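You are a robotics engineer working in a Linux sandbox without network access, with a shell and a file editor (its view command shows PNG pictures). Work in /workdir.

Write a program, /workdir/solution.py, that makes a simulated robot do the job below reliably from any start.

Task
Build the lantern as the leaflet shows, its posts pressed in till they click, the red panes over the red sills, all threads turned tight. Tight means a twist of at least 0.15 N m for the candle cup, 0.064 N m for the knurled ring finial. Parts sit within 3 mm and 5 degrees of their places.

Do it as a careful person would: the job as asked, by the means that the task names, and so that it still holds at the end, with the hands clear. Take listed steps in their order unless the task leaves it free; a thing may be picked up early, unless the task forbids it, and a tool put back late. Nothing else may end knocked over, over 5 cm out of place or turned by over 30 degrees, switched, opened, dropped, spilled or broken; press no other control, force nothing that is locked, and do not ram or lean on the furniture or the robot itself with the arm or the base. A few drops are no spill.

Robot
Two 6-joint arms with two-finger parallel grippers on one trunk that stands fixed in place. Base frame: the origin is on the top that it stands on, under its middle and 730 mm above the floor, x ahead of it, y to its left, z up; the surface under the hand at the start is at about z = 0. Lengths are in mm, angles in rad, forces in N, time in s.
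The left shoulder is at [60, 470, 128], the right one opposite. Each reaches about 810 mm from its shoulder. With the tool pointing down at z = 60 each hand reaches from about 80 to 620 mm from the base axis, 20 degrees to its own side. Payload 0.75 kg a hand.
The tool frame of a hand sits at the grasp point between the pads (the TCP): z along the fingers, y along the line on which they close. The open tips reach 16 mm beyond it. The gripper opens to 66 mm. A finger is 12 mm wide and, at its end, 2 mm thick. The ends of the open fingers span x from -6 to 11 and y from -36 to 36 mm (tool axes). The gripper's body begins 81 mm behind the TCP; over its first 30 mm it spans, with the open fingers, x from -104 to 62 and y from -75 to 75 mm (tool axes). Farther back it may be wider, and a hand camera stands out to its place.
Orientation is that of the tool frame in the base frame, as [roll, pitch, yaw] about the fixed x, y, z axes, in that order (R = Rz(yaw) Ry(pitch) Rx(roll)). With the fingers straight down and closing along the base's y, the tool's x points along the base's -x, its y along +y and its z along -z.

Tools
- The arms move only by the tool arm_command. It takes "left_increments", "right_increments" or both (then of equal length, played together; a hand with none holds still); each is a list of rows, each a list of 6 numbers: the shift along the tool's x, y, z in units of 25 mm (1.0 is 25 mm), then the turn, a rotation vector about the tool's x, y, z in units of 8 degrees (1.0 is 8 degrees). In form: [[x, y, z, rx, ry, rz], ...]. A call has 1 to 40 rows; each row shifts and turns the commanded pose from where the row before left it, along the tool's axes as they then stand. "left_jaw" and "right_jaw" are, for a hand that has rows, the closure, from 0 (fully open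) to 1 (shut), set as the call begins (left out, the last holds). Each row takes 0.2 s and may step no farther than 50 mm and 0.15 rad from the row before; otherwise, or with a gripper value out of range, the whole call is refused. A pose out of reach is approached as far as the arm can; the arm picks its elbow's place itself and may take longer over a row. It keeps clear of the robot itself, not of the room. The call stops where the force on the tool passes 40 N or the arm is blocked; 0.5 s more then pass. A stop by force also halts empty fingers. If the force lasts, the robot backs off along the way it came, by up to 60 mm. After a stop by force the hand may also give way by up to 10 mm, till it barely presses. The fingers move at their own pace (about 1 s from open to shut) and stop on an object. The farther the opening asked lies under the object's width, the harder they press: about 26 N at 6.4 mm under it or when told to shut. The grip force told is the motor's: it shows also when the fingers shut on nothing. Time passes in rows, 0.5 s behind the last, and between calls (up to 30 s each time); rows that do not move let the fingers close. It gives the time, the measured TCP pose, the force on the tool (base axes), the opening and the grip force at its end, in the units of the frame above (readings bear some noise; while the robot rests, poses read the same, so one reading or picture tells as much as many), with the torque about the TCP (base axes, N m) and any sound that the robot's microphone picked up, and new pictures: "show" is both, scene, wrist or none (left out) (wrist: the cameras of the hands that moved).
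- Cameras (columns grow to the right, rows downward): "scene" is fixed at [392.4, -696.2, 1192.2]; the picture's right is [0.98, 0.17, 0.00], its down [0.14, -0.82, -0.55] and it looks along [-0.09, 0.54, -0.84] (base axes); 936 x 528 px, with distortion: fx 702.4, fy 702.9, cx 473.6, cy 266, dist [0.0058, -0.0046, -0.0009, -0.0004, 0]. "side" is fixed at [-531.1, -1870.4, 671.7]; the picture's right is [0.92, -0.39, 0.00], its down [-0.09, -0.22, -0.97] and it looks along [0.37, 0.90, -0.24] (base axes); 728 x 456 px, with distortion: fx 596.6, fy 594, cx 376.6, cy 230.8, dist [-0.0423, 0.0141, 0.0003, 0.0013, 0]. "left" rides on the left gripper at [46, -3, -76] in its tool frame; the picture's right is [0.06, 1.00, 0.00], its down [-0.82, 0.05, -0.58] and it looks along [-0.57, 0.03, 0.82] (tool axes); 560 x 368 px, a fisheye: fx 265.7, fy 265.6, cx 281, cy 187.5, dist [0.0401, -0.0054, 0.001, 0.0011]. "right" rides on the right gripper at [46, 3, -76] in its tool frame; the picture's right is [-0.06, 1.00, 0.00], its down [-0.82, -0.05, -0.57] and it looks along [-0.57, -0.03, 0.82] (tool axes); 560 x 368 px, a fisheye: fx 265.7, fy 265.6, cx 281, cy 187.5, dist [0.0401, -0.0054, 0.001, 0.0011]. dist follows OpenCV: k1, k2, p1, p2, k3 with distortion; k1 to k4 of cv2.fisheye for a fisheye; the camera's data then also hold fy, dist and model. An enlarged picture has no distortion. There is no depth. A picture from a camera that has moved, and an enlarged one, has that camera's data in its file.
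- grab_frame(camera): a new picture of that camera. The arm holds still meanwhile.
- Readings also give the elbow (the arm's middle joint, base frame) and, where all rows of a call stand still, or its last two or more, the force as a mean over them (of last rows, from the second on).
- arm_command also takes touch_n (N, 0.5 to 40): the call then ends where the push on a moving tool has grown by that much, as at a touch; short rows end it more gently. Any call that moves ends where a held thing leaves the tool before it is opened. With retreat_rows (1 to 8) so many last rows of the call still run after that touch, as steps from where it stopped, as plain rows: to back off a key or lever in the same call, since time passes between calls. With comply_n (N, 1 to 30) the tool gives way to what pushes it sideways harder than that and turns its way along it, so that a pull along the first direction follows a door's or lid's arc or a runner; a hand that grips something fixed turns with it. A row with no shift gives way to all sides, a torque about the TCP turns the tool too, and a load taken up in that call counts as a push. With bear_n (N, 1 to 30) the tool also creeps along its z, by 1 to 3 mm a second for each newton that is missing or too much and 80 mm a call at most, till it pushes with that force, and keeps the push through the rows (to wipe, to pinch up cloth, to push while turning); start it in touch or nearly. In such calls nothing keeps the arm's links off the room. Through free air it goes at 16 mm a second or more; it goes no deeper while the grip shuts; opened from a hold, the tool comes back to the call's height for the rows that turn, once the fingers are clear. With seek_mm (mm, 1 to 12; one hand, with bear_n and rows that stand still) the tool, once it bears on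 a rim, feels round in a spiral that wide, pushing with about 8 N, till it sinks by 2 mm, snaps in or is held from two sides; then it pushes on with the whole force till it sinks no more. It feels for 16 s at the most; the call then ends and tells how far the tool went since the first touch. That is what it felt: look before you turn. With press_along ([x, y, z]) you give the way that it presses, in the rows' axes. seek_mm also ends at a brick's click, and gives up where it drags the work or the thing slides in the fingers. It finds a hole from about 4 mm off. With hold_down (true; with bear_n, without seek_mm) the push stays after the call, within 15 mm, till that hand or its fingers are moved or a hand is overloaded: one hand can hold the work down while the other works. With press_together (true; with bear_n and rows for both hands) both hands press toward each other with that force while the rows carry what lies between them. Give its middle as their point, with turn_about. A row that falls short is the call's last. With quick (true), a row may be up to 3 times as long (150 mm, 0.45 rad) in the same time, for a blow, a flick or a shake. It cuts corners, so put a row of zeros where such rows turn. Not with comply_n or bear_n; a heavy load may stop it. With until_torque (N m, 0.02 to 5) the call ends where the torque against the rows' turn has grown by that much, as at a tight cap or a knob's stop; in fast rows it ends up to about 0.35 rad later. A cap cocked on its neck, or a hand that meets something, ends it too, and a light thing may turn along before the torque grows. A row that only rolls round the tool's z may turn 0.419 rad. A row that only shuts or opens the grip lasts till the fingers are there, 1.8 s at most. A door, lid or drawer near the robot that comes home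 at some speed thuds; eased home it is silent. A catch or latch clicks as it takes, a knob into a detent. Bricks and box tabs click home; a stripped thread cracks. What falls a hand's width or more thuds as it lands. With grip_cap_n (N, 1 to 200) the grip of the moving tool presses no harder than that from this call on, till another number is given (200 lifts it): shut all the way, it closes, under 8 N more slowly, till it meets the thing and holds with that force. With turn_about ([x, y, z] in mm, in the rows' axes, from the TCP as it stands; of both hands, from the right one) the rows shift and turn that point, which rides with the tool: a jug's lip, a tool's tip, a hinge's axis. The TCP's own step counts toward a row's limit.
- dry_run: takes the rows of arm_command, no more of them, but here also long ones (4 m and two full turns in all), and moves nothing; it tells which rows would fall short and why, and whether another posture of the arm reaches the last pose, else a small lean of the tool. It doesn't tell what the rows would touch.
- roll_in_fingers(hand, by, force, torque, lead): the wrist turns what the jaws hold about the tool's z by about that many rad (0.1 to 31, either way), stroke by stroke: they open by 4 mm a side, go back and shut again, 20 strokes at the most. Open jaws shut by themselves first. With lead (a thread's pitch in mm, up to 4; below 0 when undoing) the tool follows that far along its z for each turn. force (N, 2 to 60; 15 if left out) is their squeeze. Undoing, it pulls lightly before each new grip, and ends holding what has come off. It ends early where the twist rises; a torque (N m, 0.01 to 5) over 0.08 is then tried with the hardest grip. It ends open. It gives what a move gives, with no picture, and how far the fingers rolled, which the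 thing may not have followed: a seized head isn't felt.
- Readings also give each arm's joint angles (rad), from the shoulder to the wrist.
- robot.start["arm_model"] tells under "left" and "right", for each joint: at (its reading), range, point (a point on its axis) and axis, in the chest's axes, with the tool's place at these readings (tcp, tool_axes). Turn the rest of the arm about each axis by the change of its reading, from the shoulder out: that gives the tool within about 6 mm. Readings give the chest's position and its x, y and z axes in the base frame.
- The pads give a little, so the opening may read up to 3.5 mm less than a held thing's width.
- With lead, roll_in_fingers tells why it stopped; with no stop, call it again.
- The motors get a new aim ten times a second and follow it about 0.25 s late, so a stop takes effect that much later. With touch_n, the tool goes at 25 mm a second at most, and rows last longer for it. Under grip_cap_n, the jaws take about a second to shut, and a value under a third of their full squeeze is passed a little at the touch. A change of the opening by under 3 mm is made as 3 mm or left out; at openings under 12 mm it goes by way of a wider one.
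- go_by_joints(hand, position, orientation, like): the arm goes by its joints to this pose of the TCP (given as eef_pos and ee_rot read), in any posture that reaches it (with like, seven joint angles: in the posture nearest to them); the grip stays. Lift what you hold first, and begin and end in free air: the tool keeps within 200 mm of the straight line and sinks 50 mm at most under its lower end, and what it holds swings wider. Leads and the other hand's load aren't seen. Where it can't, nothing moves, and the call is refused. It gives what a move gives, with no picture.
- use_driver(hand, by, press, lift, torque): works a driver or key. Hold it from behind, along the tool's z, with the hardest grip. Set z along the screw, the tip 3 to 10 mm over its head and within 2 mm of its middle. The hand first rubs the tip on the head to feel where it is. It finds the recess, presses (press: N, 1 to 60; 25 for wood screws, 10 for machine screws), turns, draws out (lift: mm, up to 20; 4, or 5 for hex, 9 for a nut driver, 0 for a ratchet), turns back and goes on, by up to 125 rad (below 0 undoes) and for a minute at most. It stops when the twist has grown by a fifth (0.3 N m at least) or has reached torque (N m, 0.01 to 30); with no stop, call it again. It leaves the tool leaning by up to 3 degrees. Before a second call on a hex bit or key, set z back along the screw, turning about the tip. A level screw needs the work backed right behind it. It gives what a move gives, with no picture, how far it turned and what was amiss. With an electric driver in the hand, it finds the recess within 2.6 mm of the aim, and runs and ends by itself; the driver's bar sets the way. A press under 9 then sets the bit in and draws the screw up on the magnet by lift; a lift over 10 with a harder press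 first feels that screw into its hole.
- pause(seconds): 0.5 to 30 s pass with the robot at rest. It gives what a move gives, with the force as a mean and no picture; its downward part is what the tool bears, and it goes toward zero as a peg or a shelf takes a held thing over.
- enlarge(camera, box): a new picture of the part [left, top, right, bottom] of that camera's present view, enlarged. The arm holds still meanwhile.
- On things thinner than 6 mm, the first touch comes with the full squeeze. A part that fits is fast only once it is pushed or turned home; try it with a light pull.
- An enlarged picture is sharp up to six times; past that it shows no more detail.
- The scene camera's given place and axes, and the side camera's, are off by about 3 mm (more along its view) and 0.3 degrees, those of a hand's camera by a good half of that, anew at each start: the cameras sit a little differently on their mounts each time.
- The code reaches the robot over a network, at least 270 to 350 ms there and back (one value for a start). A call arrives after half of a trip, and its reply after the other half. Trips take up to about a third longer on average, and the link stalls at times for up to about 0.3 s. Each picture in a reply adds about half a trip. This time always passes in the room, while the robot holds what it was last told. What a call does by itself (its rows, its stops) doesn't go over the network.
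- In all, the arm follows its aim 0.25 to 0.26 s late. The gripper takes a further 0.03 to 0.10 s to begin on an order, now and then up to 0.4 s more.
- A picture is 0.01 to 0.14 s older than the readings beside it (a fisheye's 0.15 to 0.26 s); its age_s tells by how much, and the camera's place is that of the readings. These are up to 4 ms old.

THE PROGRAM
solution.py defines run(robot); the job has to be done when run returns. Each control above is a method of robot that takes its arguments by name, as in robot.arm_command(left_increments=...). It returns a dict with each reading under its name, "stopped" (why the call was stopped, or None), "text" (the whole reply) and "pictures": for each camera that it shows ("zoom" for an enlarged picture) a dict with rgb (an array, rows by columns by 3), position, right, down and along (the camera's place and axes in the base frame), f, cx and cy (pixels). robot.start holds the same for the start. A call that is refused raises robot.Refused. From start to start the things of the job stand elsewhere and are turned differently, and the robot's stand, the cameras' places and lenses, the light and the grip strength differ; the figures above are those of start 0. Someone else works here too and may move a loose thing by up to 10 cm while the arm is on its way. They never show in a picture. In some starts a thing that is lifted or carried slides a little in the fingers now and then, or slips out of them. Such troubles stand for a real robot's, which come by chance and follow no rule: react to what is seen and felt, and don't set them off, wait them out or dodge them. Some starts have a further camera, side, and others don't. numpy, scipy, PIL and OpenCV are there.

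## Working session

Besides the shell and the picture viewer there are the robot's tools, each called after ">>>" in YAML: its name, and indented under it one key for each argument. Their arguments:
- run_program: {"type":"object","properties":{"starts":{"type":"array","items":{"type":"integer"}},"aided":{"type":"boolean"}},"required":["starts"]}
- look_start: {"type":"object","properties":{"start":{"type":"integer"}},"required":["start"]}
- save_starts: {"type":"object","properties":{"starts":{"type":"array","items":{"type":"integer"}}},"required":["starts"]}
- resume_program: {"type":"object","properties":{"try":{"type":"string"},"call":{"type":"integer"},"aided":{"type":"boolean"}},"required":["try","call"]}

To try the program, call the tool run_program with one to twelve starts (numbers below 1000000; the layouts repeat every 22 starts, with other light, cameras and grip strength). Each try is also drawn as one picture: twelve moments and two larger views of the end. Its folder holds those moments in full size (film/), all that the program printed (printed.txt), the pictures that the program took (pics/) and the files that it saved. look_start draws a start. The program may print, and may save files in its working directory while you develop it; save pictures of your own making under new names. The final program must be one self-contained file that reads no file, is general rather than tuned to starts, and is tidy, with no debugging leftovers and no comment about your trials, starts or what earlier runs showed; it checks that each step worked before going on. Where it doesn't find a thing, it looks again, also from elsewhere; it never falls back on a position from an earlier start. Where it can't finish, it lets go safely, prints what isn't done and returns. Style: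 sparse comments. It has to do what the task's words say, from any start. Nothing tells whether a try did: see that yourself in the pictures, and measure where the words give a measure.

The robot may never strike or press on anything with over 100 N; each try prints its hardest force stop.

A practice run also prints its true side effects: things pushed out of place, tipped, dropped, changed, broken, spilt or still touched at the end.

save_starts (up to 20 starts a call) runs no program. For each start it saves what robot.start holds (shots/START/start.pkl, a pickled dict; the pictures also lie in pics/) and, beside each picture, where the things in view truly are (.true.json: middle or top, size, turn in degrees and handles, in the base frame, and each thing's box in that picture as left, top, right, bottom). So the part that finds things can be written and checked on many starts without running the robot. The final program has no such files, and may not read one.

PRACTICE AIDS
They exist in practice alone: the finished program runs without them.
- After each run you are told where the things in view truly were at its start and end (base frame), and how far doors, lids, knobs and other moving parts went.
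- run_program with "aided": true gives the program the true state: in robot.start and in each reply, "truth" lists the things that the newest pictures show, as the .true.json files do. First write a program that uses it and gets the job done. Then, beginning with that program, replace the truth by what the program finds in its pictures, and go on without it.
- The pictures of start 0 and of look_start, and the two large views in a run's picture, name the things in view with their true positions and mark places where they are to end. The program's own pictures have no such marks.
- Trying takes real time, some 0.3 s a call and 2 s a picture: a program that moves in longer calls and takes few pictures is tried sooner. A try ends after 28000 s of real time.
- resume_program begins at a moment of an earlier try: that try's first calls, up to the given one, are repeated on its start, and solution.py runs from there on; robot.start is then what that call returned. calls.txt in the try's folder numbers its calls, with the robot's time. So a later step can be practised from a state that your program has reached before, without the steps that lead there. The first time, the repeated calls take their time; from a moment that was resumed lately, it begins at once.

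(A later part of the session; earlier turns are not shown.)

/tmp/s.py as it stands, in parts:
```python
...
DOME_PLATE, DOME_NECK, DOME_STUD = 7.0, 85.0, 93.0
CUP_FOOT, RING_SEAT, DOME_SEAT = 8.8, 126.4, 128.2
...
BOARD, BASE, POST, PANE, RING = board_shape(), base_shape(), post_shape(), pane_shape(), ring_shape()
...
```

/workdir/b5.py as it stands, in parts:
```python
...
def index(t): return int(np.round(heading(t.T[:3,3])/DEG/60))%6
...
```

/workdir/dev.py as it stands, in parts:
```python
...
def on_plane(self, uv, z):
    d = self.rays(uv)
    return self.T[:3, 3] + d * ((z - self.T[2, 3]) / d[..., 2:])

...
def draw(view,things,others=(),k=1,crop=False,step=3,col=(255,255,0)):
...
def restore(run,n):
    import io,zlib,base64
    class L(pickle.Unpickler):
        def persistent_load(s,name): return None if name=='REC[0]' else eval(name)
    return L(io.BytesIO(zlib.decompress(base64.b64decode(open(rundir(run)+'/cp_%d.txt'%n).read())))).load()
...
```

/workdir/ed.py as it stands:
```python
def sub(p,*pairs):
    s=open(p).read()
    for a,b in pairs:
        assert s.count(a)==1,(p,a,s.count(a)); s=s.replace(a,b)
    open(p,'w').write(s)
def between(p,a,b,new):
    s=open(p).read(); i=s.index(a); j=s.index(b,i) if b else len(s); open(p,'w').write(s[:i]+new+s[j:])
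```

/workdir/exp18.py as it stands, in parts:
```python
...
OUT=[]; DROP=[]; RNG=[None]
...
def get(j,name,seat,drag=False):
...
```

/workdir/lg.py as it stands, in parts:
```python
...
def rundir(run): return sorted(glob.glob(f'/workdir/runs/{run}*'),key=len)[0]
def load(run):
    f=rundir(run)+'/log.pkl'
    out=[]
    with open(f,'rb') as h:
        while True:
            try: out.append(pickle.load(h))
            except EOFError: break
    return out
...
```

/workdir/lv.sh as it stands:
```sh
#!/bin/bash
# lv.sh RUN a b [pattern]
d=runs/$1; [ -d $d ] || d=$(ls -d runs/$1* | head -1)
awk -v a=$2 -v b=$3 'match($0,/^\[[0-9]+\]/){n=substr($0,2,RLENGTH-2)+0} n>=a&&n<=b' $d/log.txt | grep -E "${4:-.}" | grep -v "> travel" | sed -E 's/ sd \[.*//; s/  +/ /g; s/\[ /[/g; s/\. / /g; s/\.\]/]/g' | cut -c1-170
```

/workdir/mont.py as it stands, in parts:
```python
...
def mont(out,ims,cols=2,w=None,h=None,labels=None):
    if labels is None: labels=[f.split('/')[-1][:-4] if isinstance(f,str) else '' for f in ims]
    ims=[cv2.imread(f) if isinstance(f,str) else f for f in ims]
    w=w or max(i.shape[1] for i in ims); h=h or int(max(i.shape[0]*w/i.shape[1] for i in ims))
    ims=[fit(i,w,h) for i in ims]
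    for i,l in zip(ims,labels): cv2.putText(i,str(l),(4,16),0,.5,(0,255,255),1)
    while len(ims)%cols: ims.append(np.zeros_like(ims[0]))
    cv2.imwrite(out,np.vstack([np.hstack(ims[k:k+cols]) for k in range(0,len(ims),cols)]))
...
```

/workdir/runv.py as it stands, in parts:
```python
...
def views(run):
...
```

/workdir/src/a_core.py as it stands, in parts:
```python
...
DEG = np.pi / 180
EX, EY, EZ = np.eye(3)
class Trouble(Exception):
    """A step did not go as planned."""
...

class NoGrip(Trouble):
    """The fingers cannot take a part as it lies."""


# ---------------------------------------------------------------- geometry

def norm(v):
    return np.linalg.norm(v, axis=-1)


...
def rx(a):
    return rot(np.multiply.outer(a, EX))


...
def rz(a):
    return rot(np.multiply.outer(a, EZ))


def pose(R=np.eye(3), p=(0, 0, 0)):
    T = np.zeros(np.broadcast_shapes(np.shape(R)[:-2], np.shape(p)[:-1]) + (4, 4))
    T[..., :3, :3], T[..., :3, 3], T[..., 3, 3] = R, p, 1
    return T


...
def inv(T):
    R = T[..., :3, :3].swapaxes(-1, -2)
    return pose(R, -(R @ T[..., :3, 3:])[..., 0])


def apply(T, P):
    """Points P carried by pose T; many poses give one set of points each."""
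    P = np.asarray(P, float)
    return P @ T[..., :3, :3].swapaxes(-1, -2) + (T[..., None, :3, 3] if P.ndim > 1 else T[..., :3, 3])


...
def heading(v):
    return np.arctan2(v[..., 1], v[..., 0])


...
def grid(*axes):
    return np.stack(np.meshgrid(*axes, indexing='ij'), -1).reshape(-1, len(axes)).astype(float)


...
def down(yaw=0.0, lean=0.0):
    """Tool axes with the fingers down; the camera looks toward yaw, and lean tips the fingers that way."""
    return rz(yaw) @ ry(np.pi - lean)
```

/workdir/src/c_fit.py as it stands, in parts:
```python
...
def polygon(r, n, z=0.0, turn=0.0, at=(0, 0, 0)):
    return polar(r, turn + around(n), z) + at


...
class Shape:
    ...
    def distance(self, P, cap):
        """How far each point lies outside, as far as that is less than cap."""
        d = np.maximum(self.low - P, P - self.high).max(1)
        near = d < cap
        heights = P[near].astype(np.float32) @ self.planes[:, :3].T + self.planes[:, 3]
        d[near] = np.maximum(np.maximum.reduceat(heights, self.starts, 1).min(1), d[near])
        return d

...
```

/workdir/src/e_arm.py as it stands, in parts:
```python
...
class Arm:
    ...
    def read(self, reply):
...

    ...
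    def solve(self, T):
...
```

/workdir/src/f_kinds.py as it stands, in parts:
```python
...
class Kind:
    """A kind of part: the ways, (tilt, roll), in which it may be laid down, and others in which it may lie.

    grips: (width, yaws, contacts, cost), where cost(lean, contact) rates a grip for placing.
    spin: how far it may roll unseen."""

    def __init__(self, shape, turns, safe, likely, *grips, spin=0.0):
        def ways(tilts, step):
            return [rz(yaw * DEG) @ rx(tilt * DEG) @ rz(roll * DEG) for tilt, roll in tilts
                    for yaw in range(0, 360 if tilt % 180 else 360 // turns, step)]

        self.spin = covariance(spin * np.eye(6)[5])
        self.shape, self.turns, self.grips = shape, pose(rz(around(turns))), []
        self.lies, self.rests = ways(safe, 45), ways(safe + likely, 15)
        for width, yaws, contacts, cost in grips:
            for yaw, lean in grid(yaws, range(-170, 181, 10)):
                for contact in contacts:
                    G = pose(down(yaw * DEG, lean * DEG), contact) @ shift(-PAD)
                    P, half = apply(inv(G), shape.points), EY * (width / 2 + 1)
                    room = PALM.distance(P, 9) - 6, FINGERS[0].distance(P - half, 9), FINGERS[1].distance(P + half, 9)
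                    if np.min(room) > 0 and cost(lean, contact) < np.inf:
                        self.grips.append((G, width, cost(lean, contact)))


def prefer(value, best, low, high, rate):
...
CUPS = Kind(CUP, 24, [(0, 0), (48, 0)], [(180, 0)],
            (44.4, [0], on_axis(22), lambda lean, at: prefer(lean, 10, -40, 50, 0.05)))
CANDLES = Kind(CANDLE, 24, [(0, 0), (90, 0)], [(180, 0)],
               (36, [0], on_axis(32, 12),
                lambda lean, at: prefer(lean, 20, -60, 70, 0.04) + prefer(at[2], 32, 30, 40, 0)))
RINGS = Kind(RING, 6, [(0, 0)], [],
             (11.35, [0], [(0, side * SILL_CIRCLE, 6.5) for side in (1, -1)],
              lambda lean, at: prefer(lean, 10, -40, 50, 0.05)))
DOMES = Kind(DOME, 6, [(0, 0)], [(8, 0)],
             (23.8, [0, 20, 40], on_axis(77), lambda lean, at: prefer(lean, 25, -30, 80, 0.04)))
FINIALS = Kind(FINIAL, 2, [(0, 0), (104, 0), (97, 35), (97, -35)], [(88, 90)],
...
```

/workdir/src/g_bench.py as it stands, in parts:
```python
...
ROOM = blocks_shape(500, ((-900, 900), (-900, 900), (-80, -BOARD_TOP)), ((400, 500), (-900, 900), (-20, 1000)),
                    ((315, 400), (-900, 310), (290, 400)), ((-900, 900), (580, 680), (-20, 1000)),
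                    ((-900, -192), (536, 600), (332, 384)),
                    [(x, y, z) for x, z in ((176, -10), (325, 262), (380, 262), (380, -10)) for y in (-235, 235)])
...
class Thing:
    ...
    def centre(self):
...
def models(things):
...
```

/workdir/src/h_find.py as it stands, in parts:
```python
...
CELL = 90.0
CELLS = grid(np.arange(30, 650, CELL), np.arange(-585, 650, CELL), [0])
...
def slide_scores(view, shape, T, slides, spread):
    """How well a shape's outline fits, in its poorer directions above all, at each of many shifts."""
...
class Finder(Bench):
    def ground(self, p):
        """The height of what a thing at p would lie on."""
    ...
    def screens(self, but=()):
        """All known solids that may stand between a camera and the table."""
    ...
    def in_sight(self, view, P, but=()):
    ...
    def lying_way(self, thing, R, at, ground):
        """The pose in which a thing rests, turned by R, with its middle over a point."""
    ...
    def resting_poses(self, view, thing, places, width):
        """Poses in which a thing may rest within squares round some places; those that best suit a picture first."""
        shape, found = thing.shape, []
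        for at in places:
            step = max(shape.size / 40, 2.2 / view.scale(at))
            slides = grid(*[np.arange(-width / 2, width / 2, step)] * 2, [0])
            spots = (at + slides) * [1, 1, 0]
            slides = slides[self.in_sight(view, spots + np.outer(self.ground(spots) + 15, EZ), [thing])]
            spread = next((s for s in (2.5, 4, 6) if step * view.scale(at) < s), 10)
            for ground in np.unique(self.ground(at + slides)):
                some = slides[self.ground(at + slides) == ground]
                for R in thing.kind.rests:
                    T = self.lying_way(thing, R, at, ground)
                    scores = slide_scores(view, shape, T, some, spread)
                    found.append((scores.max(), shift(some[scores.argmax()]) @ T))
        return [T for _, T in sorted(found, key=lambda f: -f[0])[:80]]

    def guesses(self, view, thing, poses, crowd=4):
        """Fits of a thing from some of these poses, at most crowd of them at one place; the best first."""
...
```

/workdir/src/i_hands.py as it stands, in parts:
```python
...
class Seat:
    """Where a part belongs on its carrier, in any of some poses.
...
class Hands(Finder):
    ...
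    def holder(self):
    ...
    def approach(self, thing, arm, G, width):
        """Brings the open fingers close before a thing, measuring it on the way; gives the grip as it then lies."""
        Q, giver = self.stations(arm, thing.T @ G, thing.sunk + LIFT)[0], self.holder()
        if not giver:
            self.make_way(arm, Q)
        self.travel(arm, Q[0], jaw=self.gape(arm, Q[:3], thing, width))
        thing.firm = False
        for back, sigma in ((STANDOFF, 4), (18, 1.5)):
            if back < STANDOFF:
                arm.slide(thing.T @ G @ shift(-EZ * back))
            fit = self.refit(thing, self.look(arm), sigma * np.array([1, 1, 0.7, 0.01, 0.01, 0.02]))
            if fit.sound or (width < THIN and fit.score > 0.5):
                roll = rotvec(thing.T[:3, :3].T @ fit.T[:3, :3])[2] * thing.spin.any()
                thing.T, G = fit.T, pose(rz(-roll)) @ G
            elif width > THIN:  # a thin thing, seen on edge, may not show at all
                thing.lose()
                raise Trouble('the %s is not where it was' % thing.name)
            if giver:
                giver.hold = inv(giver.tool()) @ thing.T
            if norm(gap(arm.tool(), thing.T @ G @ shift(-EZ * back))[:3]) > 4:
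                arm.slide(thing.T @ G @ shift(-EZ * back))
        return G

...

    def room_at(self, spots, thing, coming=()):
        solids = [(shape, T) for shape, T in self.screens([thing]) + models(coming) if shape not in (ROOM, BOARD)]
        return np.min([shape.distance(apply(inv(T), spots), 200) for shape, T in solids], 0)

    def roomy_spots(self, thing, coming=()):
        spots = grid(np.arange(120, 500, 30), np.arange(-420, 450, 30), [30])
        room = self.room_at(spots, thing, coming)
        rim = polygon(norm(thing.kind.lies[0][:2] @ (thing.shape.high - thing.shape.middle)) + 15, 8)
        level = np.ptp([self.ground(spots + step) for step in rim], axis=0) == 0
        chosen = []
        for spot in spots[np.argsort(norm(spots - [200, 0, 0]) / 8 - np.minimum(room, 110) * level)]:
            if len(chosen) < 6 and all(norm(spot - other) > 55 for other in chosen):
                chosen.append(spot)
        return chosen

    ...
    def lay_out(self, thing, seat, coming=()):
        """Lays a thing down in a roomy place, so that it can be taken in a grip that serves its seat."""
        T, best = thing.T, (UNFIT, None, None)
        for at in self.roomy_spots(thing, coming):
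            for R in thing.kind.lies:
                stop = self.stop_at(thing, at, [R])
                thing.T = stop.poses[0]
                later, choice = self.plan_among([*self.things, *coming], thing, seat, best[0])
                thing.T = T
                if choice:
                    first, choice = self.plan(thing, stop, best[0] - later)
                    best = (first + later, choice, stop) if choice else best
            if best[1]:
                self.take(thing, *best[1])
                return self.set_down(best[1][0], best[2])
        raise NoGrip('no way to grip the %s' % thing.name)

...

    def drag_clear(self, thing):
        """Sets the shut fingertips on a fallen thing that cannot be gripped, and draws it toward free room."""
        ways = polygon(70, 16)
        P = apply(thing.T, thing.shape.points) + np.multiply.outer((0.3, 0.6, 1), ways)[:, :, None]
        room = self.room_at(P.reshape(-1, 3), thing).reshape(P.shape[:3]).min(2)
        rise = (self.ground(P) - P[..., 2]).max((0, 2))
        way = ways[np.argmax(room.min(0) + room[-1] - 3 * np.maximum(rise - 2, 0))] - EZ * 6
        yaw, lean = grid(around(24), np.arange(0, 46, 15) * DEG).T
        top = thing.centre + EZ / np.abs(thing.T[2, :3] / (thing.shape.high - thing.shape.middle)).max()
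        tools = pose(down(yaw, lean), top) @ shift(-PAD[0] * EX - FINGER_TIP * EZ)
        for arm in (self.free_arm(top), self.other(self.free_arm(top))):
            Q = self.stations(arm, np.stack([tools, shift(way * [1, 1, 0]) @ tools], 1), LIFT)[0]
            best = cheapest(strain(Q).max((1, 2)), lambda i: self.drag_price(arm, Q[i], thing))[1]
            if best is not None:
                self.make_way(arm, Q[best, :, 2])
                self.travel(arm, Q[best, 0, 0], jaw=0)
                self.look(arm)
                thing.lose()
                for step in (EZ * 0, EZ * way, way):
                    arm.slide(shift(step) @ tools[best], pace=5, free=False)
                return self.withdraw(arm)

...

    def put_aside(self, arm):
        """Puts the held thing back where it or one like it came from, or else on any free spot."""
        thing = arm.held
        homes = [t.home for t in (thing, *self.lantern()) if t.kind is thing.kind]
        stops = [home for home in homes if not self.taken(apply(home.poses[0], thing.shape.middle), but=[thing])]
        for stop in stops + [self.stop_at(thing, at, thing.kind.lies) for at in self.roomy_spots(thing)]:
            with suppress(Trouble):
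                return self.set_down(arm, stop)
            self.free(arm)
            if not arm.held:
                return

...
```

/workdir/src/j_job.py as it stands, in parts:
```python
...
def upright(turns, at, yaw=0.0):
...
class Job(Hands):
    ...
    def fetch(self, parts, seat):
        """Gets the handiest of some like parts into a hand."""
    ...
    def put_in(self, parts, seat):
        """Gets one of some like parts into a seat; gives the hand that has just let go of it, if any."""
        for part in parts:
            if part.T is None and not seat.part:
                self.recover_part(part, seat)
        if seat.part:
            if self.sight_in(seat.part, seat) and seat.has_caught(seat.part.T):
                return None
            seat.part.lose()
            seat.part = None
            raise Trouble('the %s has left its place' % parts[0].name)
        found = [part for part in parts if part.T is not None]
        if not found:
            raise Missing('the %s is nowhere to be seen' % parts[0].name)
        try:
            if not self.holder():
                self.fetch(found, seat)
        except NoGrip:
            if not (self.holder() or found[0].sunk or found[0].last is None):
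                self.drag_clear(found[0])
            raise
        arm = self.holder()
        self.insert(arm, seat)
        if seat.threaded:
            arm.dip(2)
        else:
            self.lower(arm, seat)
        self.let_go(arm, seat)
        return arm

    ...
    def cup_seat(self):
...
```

View /workdir/v/a.png

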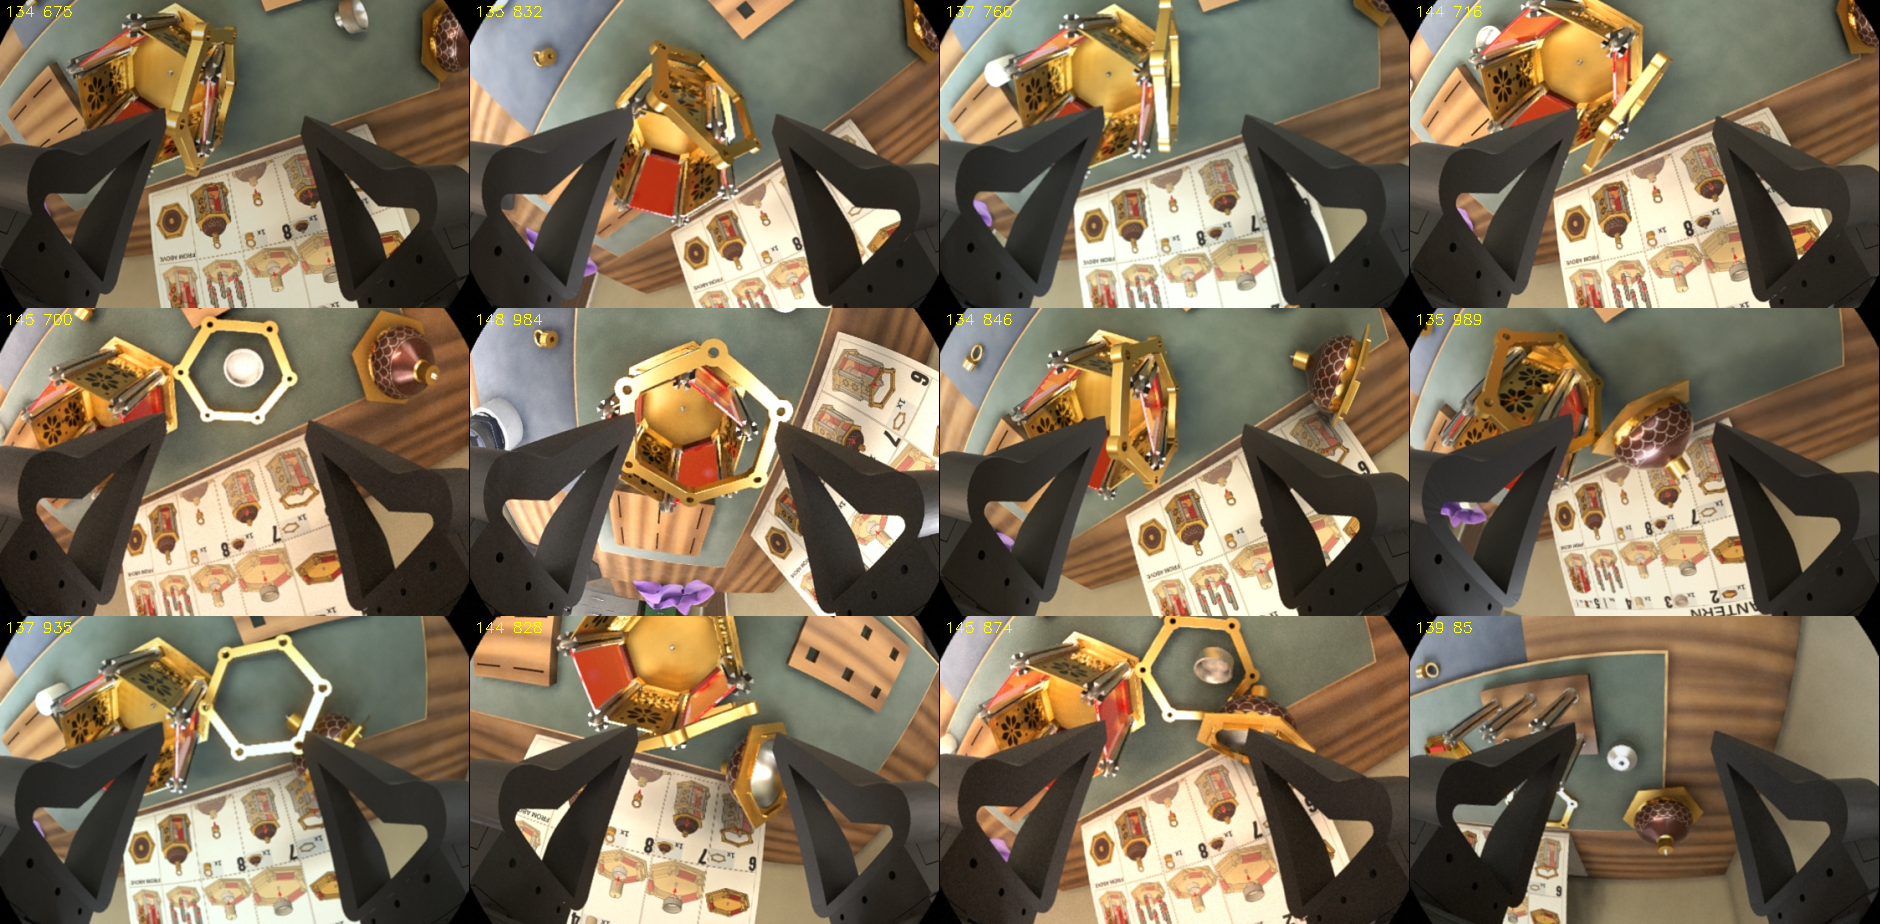

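```bash
cd /workdir && export OMP_NUM_THREADS=1 OPENBLAS_NUM_THREADS=1 && python t23.py 030_start139 90 97 left; python t23.py 030_start139 108 115 left; ./lv.sh 030_start139 80 97 | cut -c1-170; python t23.py 030_start139 876 881 right; ./lv.sh 030_start144 766 778 'agreed|guesses' | cut -c1-170; ./lv.sh 030_start153 180 196 | cut -c1-150;  ./lv.sh 030_start134 122 134 | cut -c1-150
```

```text
91 arm_c 31 [378.4 398.9 103.7] [  -0.1   -1.5 -161.3] [0.2 0.5 2. ] [-1. 12. -6.] [ 213.   -5.    0. 2005.   12. 1166.  534.]
93 arm_c 13 [376.8 401.5  56.6] [   0.4   -1.9 -160.5] [ 0.  -0.9  2.2] [ 2. 13.  3.] [ -14.   75.    0.   88.   16. -159.  -12.]
94 arm_c 5 [376.8 401.5  56.3] [   0.4   -1.9 -160.5] [-5.7  3.6 23.1] [-5. 46. -6.] [ 0.  0.  0.  0.  0. -2.  0.]
95 arm_c 17 [349.8 465.4  48.1] [   0.6   -2.3 -160.6] [ 4.9 -0.5 -0.6] [ 1. 14.  1.] [-199.  -77.    0.  132.    0.  -47. -201.]
96 arm_c 7 [348.1 466.4  89.7] [   0.5   -3.  -160.5] [ 1.4  0.3 -3. ] [  1. -16.   0.] [ -5. -79.   0. -73.   0. 164.   2.]
109 arm_c 16 [377.  399.5 101.5] [  -0.7   -2.1 -161.2] [0.7 0.6 2. ] [ 3. 11. -5.] [ 213.    2.    0. 2005.   10. 1171.  538.]
111 arm_c 12 [376.9 400.5  57.3] [   0.    -1.8 -161.3] [0.2 0.4 2.4] [ 6. 14. -1.] [  -7.   66.    0.   84.    7. -160.  -16.]
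112 arm_c 5 [376.7 400.6  56.2] [  -0.    -1.7 -161.2] [-7.4  1.6 22. ] [ 2. 39. -4.] [ 0.  2.  0.  2.  2. -4.  2.]
113 arm_c 17 [350.8 462.5  47.3] [   0.5   -2.4 -161.2] [ 4.3  0.2 -1. ] [ 0. 15. -3.] [-196.  -72.    0.  129.    7.  -45. -201.]
114 arm_c 7 [349.1 462.1  88.7] [   0.4   -2.9 -161.3] [ 1.8  0.1 -4. ] [  5. -14.   1.] [  0. -80.   0. -68.   0. 155.   2.]
[81] =grip left (18.0,) 18.0
[81] > withdraw left
[83] TRUTH [('candle cup', [375.0, 399.0, 25.0], 147.0, 180)]
[83] CHECKPOINT fallen cpu 79 real 595 rss 190
[83] > recover_part candle cup 
[83] > search 
[83] > vantage left 
[85] look left 0.72/0.66 corr [-1.1 -0 -0.3 -0 -0.2 0 ]
[85] guesses candle cup 0.66/0.89[368, 406, 23] 0.55/0.72[359, 409, 26]
[86] guesses candle cup 0.83/0.93[368, 408, 25] 0.83/0.93[368, 408, 25]
[87] guesses candle cup 0.29/0.45[467, 267, 27] 0.25/0.28[455, 268, 29]
[87] > confirm left candle cup 
[87] > vantage left 
[89] look left 0.70/0.60 corr [-1.3 0.1 0.9 0.1 -0.3 0.1]
[90] guesses candle cup 0.81/0.93[368, 406, 25] 0.80/0.92[368, 406, 25]
[90] =agreed candle cup 0.86 [368 408 25]
[90] > lay_out candle cup 
[90] ! trouble in lay_out no way to grip the candle cup
[90] < lay_out cpu 84.1
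[90] DRAG
[92] look left 0.84/0.79 corr [-0.5 0.1 -0.1 0.3 -0.2 0.1]
[95] > withdraw left
[97] TRUTH [('candle cup', [374.0, 400.0, 25.0], 145.0, 180)]
[97] > free left
879 arm_c 0 [ 358.  -353.   269.4] [   3.2   15.2 -157.3] [1.9 0.8 0.4] [  2. -10.   1.] [ 412. -297.    0. 1768.  -61. 1407.   24.]
[766] guesses crown ring 0.29/0.36[434, -529, 1] 0.28/0.32[315, -569, 6]
[771] guesses crown ring 0.25/0.40[436, -8, 14] 0.26/0.36[255, -143, 35]
[772] guesses crown ring 0.49/0.74[322, 44, 11] 0.28/0.40[427, -2, 15]
[773] guesses crown ring 0.60/0.69[321, 53, 31] 0.39/0.46[319, 54, 36]
[776] guesses crown ring 0.51/0.73[318, 56, 35] 0.44/0.59[320, 58, 26]
[776] =agreed crown ring 0.59 [320 55 39]
[180] =feel 0.28
[181] =grip left (62.4,) 62.7
[184] =feel -0.00
[184] =stroke True 1.4 lean 0 0.27
[184] > withdraw left
[185] > track left
[186] look left 0.84/0.67 corr [-0.4 0.6 0.7 -0 -0.3 -0.2]
[186] fit BASE score 0.84/0.76 n 426 x [1 -0.2 0.6 0.1 -0 -0.4]
[186] =track [-0 0 0 0 0 0]
[186] > verify left 
[186] > sight_in candle cup left 
[187] fit BASE score 0.87/0.80 n 1073 x [0.8 0 0.9 0.2 -0.2 -0.4]
[187] look left zoom 0.87/0.80 corr [-0.8 -0 -0.9 -0.2 0.1 0.4]
[187] fit CUP score 0.85/0.75 n 265 x [0 0.1 -0.1 -0 -0.2 0.1]
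[187] =sight_in candle cup 0.7815159694336534 [0.1 0 -0.1 -0 -0.2 -0 ]
[187] < mount cpu 15.1
[187] CHECKPOINT candle cup cpu 117 real 1632 rss 217
[187] STEP 1 candle
[187] > mount 
[187] > take candle right 
[187] > approach candle right 
[189] look right 0.86/0.75 corr [0.1 0.7 0.6 -0.1 0.2 -0.1]
[189] fit CANDLE score 0.35/0.21 n 75 x [-1 2.6 0.2 0.5 0.9 0.6]
[189] ! trouble in approach the candle is not where it was
[189] ! trouble in take the candle is not where it was
[189] ! trouble in mount the candle is not where it was
[189] > free left
[190] =grip left (66.0,) 65.7
[190] > withdraw left
[191] > free right
[192] =grip right (66.0,) 66.0
[192] > withdraw right
[193] > track left
[194] look left 0.82/0.77 corr [0.1 0 0.4 0.1 -0.2 -0.6]
[194] =track [-0 0 0 0 0 -0]
[194] > mount 
[194] > recover_part candle 
[194] > search 
[194] > vantage right 
[196] look right 0.72/0.60 corr [-0.2 0.7 0.7 -0 0 -0 ]
[196] guesses candle 0.67/0.96[207, -186, 34] 0.65/0.83[207, -186, 35]
[122] CHECKPOINT candle cup cpu 176 real 1095 rss 191
[122] STEP 1 candle
[122] > face_wick candle
[122] > vantage right 
[124] look right 0.97/0.69 corr [-0.4 -0.1 0.6 -0.1 0 -0.1]
[125] fit CANDLE score 0.80/0.69 n 293 x [-0.4 0.1 0.1 -0.9 -0.1 -0 ]
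[125] fit WICK score 0.00/0.00 n 0 x [0 0 0 0 0 0]
[125] fit CANDLE score 0.71/0.53 n 284 x [-0.3 -0 0.7 0.2 -1.1 -0.1]
[125] fit WICK score 0.18/0.00 n 12 x [0 0 0 -0 -0 0.3]
[125] > lay_out candle 
[125] > take candle right 
[125] > approach candle right 
[127] look right 0.96/0.56 corr [-0.1 -0.3 0.3 -0 -0 -0.1]
[127] fit CANDLE score 0.20/0.07 n 91 x [-3 -1.6 1.3 0 -0.4 1.3]
[127] ! trouble in approach the candle is not where it was
[127] ! trouble in take the candle is not where it was
[127] ! trouble in lay_out the candle is not where it was
[127] < lay_out cpu 17.6
[127] > free left
[128] =grip left (66.0,) 65.7
[128] > withdraw left
[129] > free right
[130] =grip right (66.0,) 66.0
[130] > withdraw right
[131] > track left
[132] look left 0.83/0.72 corr [0.2 0.1 0.7 -0.1 -0 0.2]
[132] fit BASE score 0.71/0.50 n 75 x [0.4 -0.5 0.1 -0 0 -0.4]
[132] > vantage left 
[134] look left 0.85/0.74 corr [-0.4 0.4 1.4 0.2 -0.1 0 ]
[134] fit BASE score 0.80/0.76 n 416 x [0.2 0.8 1.2 0.1 0.2 -0 ]
[134] =track [-0 -0 0 0 0 -0]
[134] > recover_part candle 
[134] > search 
[134] > vantage right 
```

```bash
cd /workdir && export OMP_NUM_THREADS=1 OPENBLAS_NUM_THREADS=1 && python - <<'E'
from ed import sub
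import re
s=open('src/i_hands.py').read()
a=s.index('    def drag_clear'); b=s.index('    def put_aside')
s=s[:a]+s[b:]
s=s.replace('NoGrip','Trouble')
open('src/i_hands.py','w').write(s)
sub('src/i_hands.py',('''    def room_at(self, spots, thing, coming=()):
        solids = [(shape, T) for shape, T in self.screens([thing]) + models(coming) if shape not in (ROOM, BOARD)]
        return np.min([shape.distance(apply(inv(T), spots), 200) for shape, T in solids], 0)

''',''),('''        room = self.room_at(spots, thing, coming)
''','''        solids = [(shape, T) for shape, T in self.screens([thing]) + models(coming) if shape not in (ROOM, BOARD)]
        room = np.min([shape.distance(apply(inv(T), spots), 200) for shape, T in solids], 0)
'''),('''            for R in thing.kind.lies:
                stop = self.stop_at''','''            for R in thing.kind.lies + thing.kind.overturns * bool(T[2, 2] < -0.5):
                stop = self.stop_at'''))
sub('src/a_core.py',('''

class NoGrip(Trouble):
    """The fingers cannot take a part as it lies."""
''',''))
sub('src/j_job.py',("raise NoGrip(","raise Trouble("),('''        try:
            if not self.holder():
                self.fetch(found, seat)
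        except NoGrip:
            if not (self.holder() or found[0].sunk or found[0].last is None):
                self.drag_clear(found[0])
            raise
''','''        if not self.holder():
            self.fetch(found, seat)
'''))
sub('src/f_kinds.py',('''    spin: how far it may roll unseen."""

    def __init__(self, shape, turns, safe, likely, *grips, spin=0.0):''','''    spin: how far it may roll unseen; fallen: more ways in which it may lie after a fall."""

    def __init__(self, shape, turns, safe, likely, *grips, spin=0.0, fallen=()):'''),
('''ways(safe + likely, 15)
''','''ways(safe + likely, 15)
        self.overturns, self.falls = ways(fallen[:1], 45), ways(fallen, 15)
'''),
('''prefer(lean, 10, -40, 50, 0.05)))
CANDLES''','''prefer(lean, 10, -40, 50, 0.05)), fallen=[(90, 0)])
CANDLES'''),
('''prefer(lean, 10, -40, 50, 0.05)))
DOMES''','''prefer(lean, 10, -40, 50, 0.05)), fallen=grid((15, 30, 72, 84), (0, 20, 40)))
DOMES'''),
('''prefer(lean, 25, -30, 80, 0.04)))''','''prefer(lean, 25, -30, 80, 0.04)),
             fallen=grid((131, 25, 45), (0, 20, 40)))'''))
sub('src/h_find.py',('for R in thing.kind.rests:','for R in thing.kind.rests + thing.kind.falls * bool(thing.home):'))
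E
diff old/src028/a_core.py src/a_core.py; cat > t34.py <<'E'
"""fallen cup/ring/dome of round 030: perception offline"""
from dev import *
from runv import views
import os
def state(k,n,name):
    run='030_start%d'%k; d=rundir(run)
    cp=max(c for c in (int(f[3:-4]) for f in os.listdir(d) if f.startswith('cp_')) if c<=n)
    j=restore(run,cp); return j,[t for t in j.things if t.name.endswith(name)][0],run
CASES=[(134,675,'ring'),(135,832,'ring'),(137,760,'ring'),(144,716,'ring'),(134,846,'dome'),(135,989,'dome'),(137,935,'dome'),(144,828,'dome'),(135,107,'cup'),(137,85,'cup')]
if __name__=='__main__':
  out={}; ims=[]
  for k,n,name in CASES[int(sys.argv[1])::2]:
    j,t,run=state(k,n,name); V=views(run); t0=time.time()
    tr=[[x for x in e['r'].get('truth',[]) if x['name'].endswith(name)] for e in load(run) if e['n']>=n]; tr=[x[0] for x in tr if x][0]; c=np.array(tr['centre'])
    print(k,name,c,tr['tilt']); got=0
    for m in [m for m in sorted(V) if m>=n and not V[m].zoom][:16]:
        v=V[m]
        if j.in_sight(v,c+polygon(20,6),[t]).mean()<.6: continue
        fits=j.guesses(v,t,j.resting_poses(v,t,CELLS,CELL)); got+=1
        print('   ',m,' '.join('%.2f/%.2f%s t%d'%(f.proof,f.score,f.centre.round(),np.arccos(f.T[2,2])/DEG) for f in fits[:3]),'%.0fs'%(time.time()-t0),flush=True)
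        for f in fits:
            if norm(f.centre-c)<30 and f.merit>out.get((k,name),(0,))[0]: out[k,name]=(f.merit,f.T)
        if got>=2: break
  pickle.dump(out,open('v/fall%s.pkl'%sys.argv[1],'wb'))
E
(python t34.py 0 > o1.txt 2>&1 & python t34.py 1 > o2.txt 2>&1; wait); cat o1.txt o2.txt
```

```text
134 ring [399. 115. 100.] 74
    675 0.41/0.58[514.   2.  91.] t72 0.42/0.45[372.  75.  40.] t13 0.38/0.51[525.  -3.  83.] t79 20s
    676 0.41/0.47[372.  74.  35.] t8 0.38/0.50[524.  -2.  84.] t78 0.38/0.43[372.  76.  42.] t10 39s
137 ring [410. 128.  82.] 85
    760 0.26/0.68[415. 118.  80.] t89 0.37/0.44[347.  28.  80.] t74 0.09/0.88[521. -86.  86.] t72 19s
    763 0.42/0.60[382.  42.  35.] t17 0.36/0.45[348.  32.  79.] t77 0.25/0.64[415. 118.  82.] t89 38s
134 dome [502. 303.  44.] 131
    846 0.45/0.68[506. 294.  48.] t132 0.37/0.68[506. 294.  48.] t132 0.40/0.60[557. -53.  29.] t127 15s
    849 0.44/0.70[506. 295.  48.] t132 0.38/0.66[506. 294.  48.] t132 0.37/0.64[506. 297.  44.] t131 29s
137 dome [502. 230.  44.] 128
    951 0.59/0.80[427. 202.  36.] t131 0.38/0.60[418. 205.  39.] t133 0.42/0.51[ 427. -129.   65.] t128 16s
    954 0.54/0.65[462. 185.  49.] t130 0.52/0.62[460. 189.  50.] t131 0.40/0.55[460. 201.  42.] t135 26s
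135 cup [310. 441.  22.] 90
    107 0.20/0.82[224. 257.  19.] t51 0.22/0.72[290. 391.  31.] t97 0.22/0.69[281. 389.  32.] t93 4s
    111 0.31/0.77[451. 398.  22.] t84 0.25/0.83[523. 165.  29.] t47 0.24/0.82[290. 392.  32.] t95 7s
135 ring [376.  58.  85.] 77
    832 0.43/0.52[ 547. -106.   71.] t84 0.36/0.61[406. -51.  82.] t85 0.34/0.49[409. -47.  87.] t82 21s
    861 0.28/0.59[ 520. -118.   87.] t85 0.24/0.56[363. 138. 113.] t87 0.02/0.97[ 271. -288.   59.] t22 40s
144 ring [387.  93.  86.] 75
135 dome [511.  93.  84.] 46
    989 0.62/0.67[509.  90.  86.] t46 0.61/0.67[510.  90.  86.] t46 0.58/0.67[509.  91.  86.] t47 14s
    993 0.39/0.56[580. 166.  30.] t132 0.33/0.56[538. -77.  81.] t51 0.36/0.49[588. 164.  27.] t134 25s
144 dome [448. 192.  44.] 131
    828 0.51/0.71[449. 187.  43.] t130 0.27/0.62[225. 233.  50.] t130 0.29/0.53[473. 219.  42.] t130 16s
    831 0.72/0.84[450. 188.  42.] t130 0.39/0.59[500. -10.  30.] t131 0.28/0.80[ 239. -156.   65.] t132 28s
137 cup [-14. 217.  22.] 90
    90 0.39/0.72[388.  -8.  28.] t47 0.35/0.74[311.  50.  27.] t48 0.21/0.83[325.  11.  32.] t93 3s
```

```bash
cd /workdir && export OMP_NUM_THREADS=1 OPENBLAS_NUM_THREADS=1 && python - <<'E'
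from ed import sub
sub('src/f_kinds.py',(", fallen=grid((15, 30, 72, 84), (0, 20, 40)))",")"))
E
grep TRUTH runs/030_start135/log.txt | head -2 | cut -c1-150; ./lv.sh 030_start135 105 118 'guesses' | cut -c1-150; cat > t35.py <<'E'
from sim import *
import sim,os
def state(k,n,name):
    run='030_start%d'%k; d=rundir(run)
    cp=max(c for c in (int(f[3:-4]) for f in os.listdir(d) if f.startswith('cp_')) if c<=n)
    j=restore(run,cp); t=[t for t in j.things if t.name.endswith(name)][0]
    for a in j.arms:
        a.opening=66; a.held=None; at=np.array([350, np.sign(a.chain.shoulder[1]) * 340, 270]); a.q=a.solve(pose(down(heading(at - a.chain.shoulder), 15 * DEG), at))
    return j,t
P={**pickle.load(open('v/fall0.pkl','rb')),**pickle.load(open('v/fall1.pkl','rb'))}
C=[(134,846,'dome',None),(135,989,'dome',None),(144,828,'dome',None),(139,85,'cup',(180,0,(368,408,0))),(135,107,'cup',(90,1,(310,441,0))),(135,107,'cup',(90,4,(310,441,0))),(134,846,'dome',(131,1,(480,250,0))),(134,846,'dome',(131,3,(480,250,0)))]
for k,n,name,how in C[int(sys.argv[1])::2]:
    j,t=state(k,n,name); t.sunk=0
    j.things=[x for x in j.things if x.T is not None and not (name=='dome' and x.kind in (RINGS,CUPS)) or x is t]
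    t.T=P[k,name][1] if how is None else j.lying_way(t,rz(how[1])@rx(how[0]*DEG),np.array(how[2]),j.ground(np.array(how[2])))
    seat=j.cup_seat() if name=='cup' else Seat(j.base, upright(6, EZ * DOME_SEAT), DOME_PLATE, 3.5, 70)
    sim.OUT[:]=['']; t0=time.time(); print(k,name,t.centre.round(),t.T[:3,2].round(2),end=' ')
    try: j.fetch([t],seat); print('  OK',sim.OUT,'%.0fs'%(time.time()-t0),flush=True)
    except Trouble as e: print('  ',e,sim.OUT,'%.0fs'%(time.time()-t0),flush=True)
E
(timeout 200 python t35.py 0 > o1.txt 2>&1 & timeout 200 python t35.py 1 > o2.txt 2>&1; wait); cat o1.txt o2.txt; python runv.py 030_start135 "[107,108,109,111,1186,1187]" "cols=3,w=520"
```

```text
[82] TRUTH [('candle cup', [245.0, 457.0, 15.0], 93.0, 0)]
[105] TRUTH [('candle cup', [310.0, 441.0, 22.0], 44.0, 90)]
[107] guesses candle cup 0.40/0.85[171, 266, 20] 0.39/0.86[172, 265, 20]
[108] guesses candle cup 0.12/0.81[172, 262, 15] 0.09/0.81[182, 264, 19]
[109] guesses candle cup 0.15/0.73[499, 168, 31] 0.16/0.21[495, 196, 28]
[111] guesses candle cup 0.30/0.84[204, 258, 19] 0.26/0.83[204, 258, 19]
[113] guesses candle cup 0.37/0.67[319, 176, 42] 0.26/0.85[442, 137, 28]
[114] guesses candle cup 0.24/0.83[320, 172, 40] 0.21/0.86[317, 171, 39]
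[116] guesses candle cup 0.30/0.60[-13, 563, 16] 0.26/0.61[-3, 562, 20]
[118] guesses candle cup 0.37/0.61[161, -24, 15] 0.23/0.85[359, 240, 39]
134 dome [506. 295.  48.] [-0.55 -0.49 -0.68]    no way to grip the dome [''] 12s
144 dome [450. 188.  42.] [ 0.49 -0.58 -0.65]    no way to grip the dome [''] 12s
135 cup [310. 441.  22.] [ 0.84 -0.54  0.  ]   OK ['', 'l50'] 0s
134 dome [480. 250.  42.] [ 0.64 -0.41 -0.66]    no way to grip the dome [''] 9s
135 dome [509.  90.  86.] [0.71 0.15 0.69]   OK ['', 'l50'] 0s
139 cup [368. 408.  25.] [ 0. -0. -1.]   OK ['', 'l150', '@[131. 229.  22.   0.]', 'l40'] 76s
135 cup [310. 441.  22.] [-0.76  0.65  0.  ]   OK ['', 'l80', '@[158. 112.   8.   1.]', 'l10'] 23s
134 dome [480. 250.  42.] [ 0.11  0.75 -0.66]   OK ['', 'l90', '@[210.  60.  -7.   1.]', 'l20'] 12s
```

View /workdir/v/a.png

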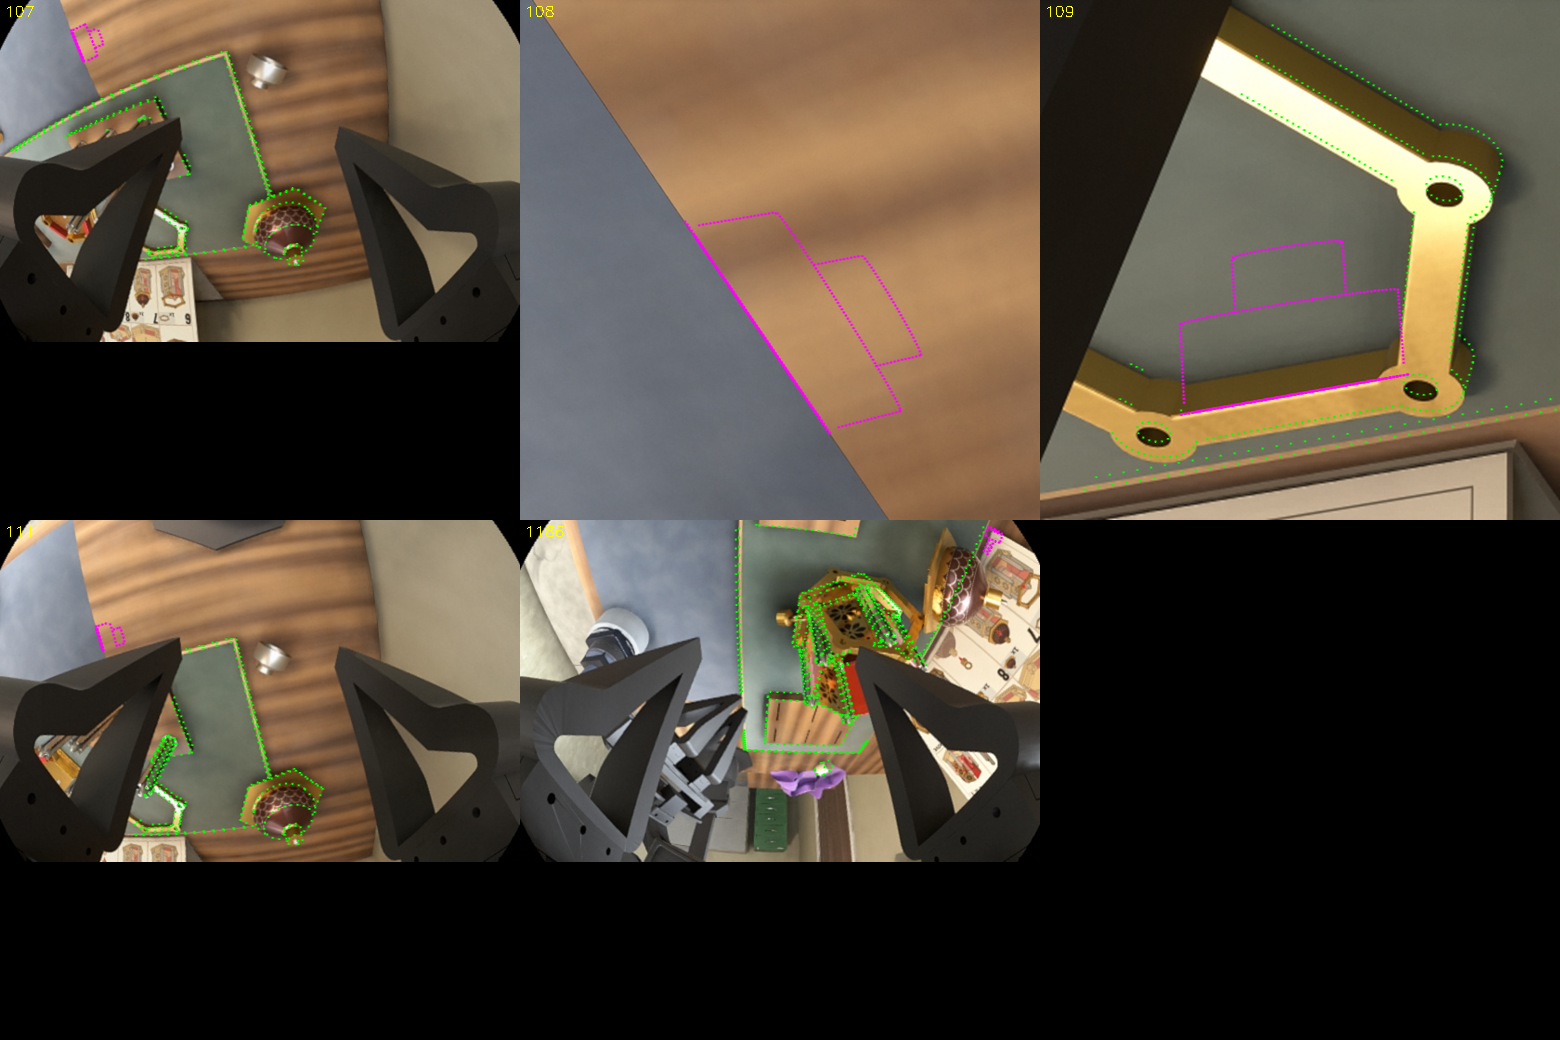

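```bash
cd /workdir && export OMP_NUM_THREADS=1 OPENBLAS_NUM_THREADS=1 && cat > t36.py <<'E'
from t34 import *
ims=[]
for k,n,name,uv,z in ((135,107,'cup',(267,72),22),(135,111,'cup',(271,138),22),(135,1186,'finial',(785,97),22)):
    j,t,run=state(k,n,name); v=views(run)[n]; c=v.on_plane(np.array(uv)*560/520,z); print(name,c.round(),j.in_sight(v,c+polygon(15,6),[t]))
    Ts=j.resting_poses(v,t,CELLS,CELL); print([ (i,apply(T,t.shape.middle).round(),T[:3,2].round(1)) for i,T in enumerate(Ts) if norm(apply(T,t.shape.middle)-c)<25][:4])
    print([round(slide_scores(v,t.shape,T,np.zeros((1,3)),2.5)[0],2) for T in Ts[::8]])
    Ts=j.resting_poses(v,t,[c*[1,1,0]],40); print([(round(slide_scores(v,t.shape,T,np.zeros((1,3)),2.5)[0],2),apply(T,t.shape.middle).round(),T[:3,2].round(1)) for T in Ts[:3]])
    fits=j.guesses(v,t,Ts,8); print('   ',' '.join('%.2f/%.2f%s t%d'%(f.proof,f.score,f.centre.round(),np.arccos(f.T[2,2])/DEG) for f in fits[:4]))
    ims.append(draw(v,[(t.shape,fits[0].T)],[],6,True))
mont('v/a.png',ims,3,400)
E
python t36.py; ./lv.sh 030_start135 1186 1270 'guesses' | grep -E '\[2[5-9][0-9], -?[0-9]{1,2},' | cut -c1-120;  python runv.py 030_start135 "list(range(1188,1212))" "cols=5,w=380,out='v/b.png'"
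```

```text
cup [307. 441.  22.] [ True  True  True  True  True  True]
[(14, array([316., 439.,  18.]), array([-0.7, -0.2,  0.7])), (25, array([296., 429.,  18.]), array([0.6, 0.4, 0.7])), (26, array([311., 436.,  15.]), array([ 0., -0., -1.])), (29, array([316., 436.,  18.]), array([-0.7,  0. ,  0.7]))]
[np.float64(0.35), np.float64(0.34), np.float64(0.25), np.float64(0.25), np.float64(0.19), np.float64(0.28), np.float64(0.27), np.float64(0.21), np.float64(0.27), np.float64(0.25)]
[(np.float64(0.28), array([295., 431.,  18.]), array([0.7, 0.2, 0.7])), (np.float64(0.26), array([312., 437.,  15.]), array([ 0., -0., -1.])), (np.float64(0.27), array([297., 429.,  18.]), array([0.6, 0.4, 0.7]))]
    0.28/0.38[294. 429.  17.] t48 0.25/0.40[313. 436.  15.] t177 0.12/0.61[296. 424.  22.] t88 0.20/0.44[297. 428.  17.] t59
cup [306. 441.  22.] [ True  True  True  True  True  True]
[(22, array([305., 432.,  18.]), array([-0.4,  0.6,  0.7])), (31, array([313., 432.,  18.]), array([-0.5,  0.5,  0.7])), (32, array([300., 450.,  18.]), array([ 0. , -0.7,  0.7])), (34, array([308., 437.,  15.]), array([ 0., -0., -1.]))]
[np.float64(0.15), np.float64(0.33), np.float64(0.24), np.float64(0.22), np.float64(0.24), np.float64(0.27), np.float64(0.2), np.float64(0.25), np.float64(0.27), np.float64(0.24)]
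[(np.float64(0.25), array([296., 421.,  22.]), array([-0.3, -1. ,  0. ])), (np.float64(0.28), array([315., 439.,  18.]), array([-0.7, -0.2,  0.7])), (np.float64(0.27), array([309., 434.,  18.]), array([-0.5,  0.5,  0.7]))]
    0.31/0.52[310. 432.  16.] t57 0.17/0.72[297. 421.  22.] t84 0.25/0.40[313. 434.  17.] t55 0.25/0.33[314. 437.  17.] t55
finial [2094.  135.   22.] [False False False False False False]
[]
[np.float64(0.37), np.float64(0.25), np.float64(0.21), np.float64(0.24), np.float64(0.24), np.float64(0.29), np.float64(0.26), np.float64(0.23), np.float64(0.21), np.float64(0.23)]
[]
    
[1236] guesses finial 0.27/0.79[289, 0, 23] 0.26/0.72[287, -2, 22]Traceback (most recent call last):
  File "/workdir/t36.py", line 9, in <module>
    ims.append(draw(v,[(t.shape,fits[0].T)],[],6,True))
                                ~~~~^^^
IndexError: list index out of range
```

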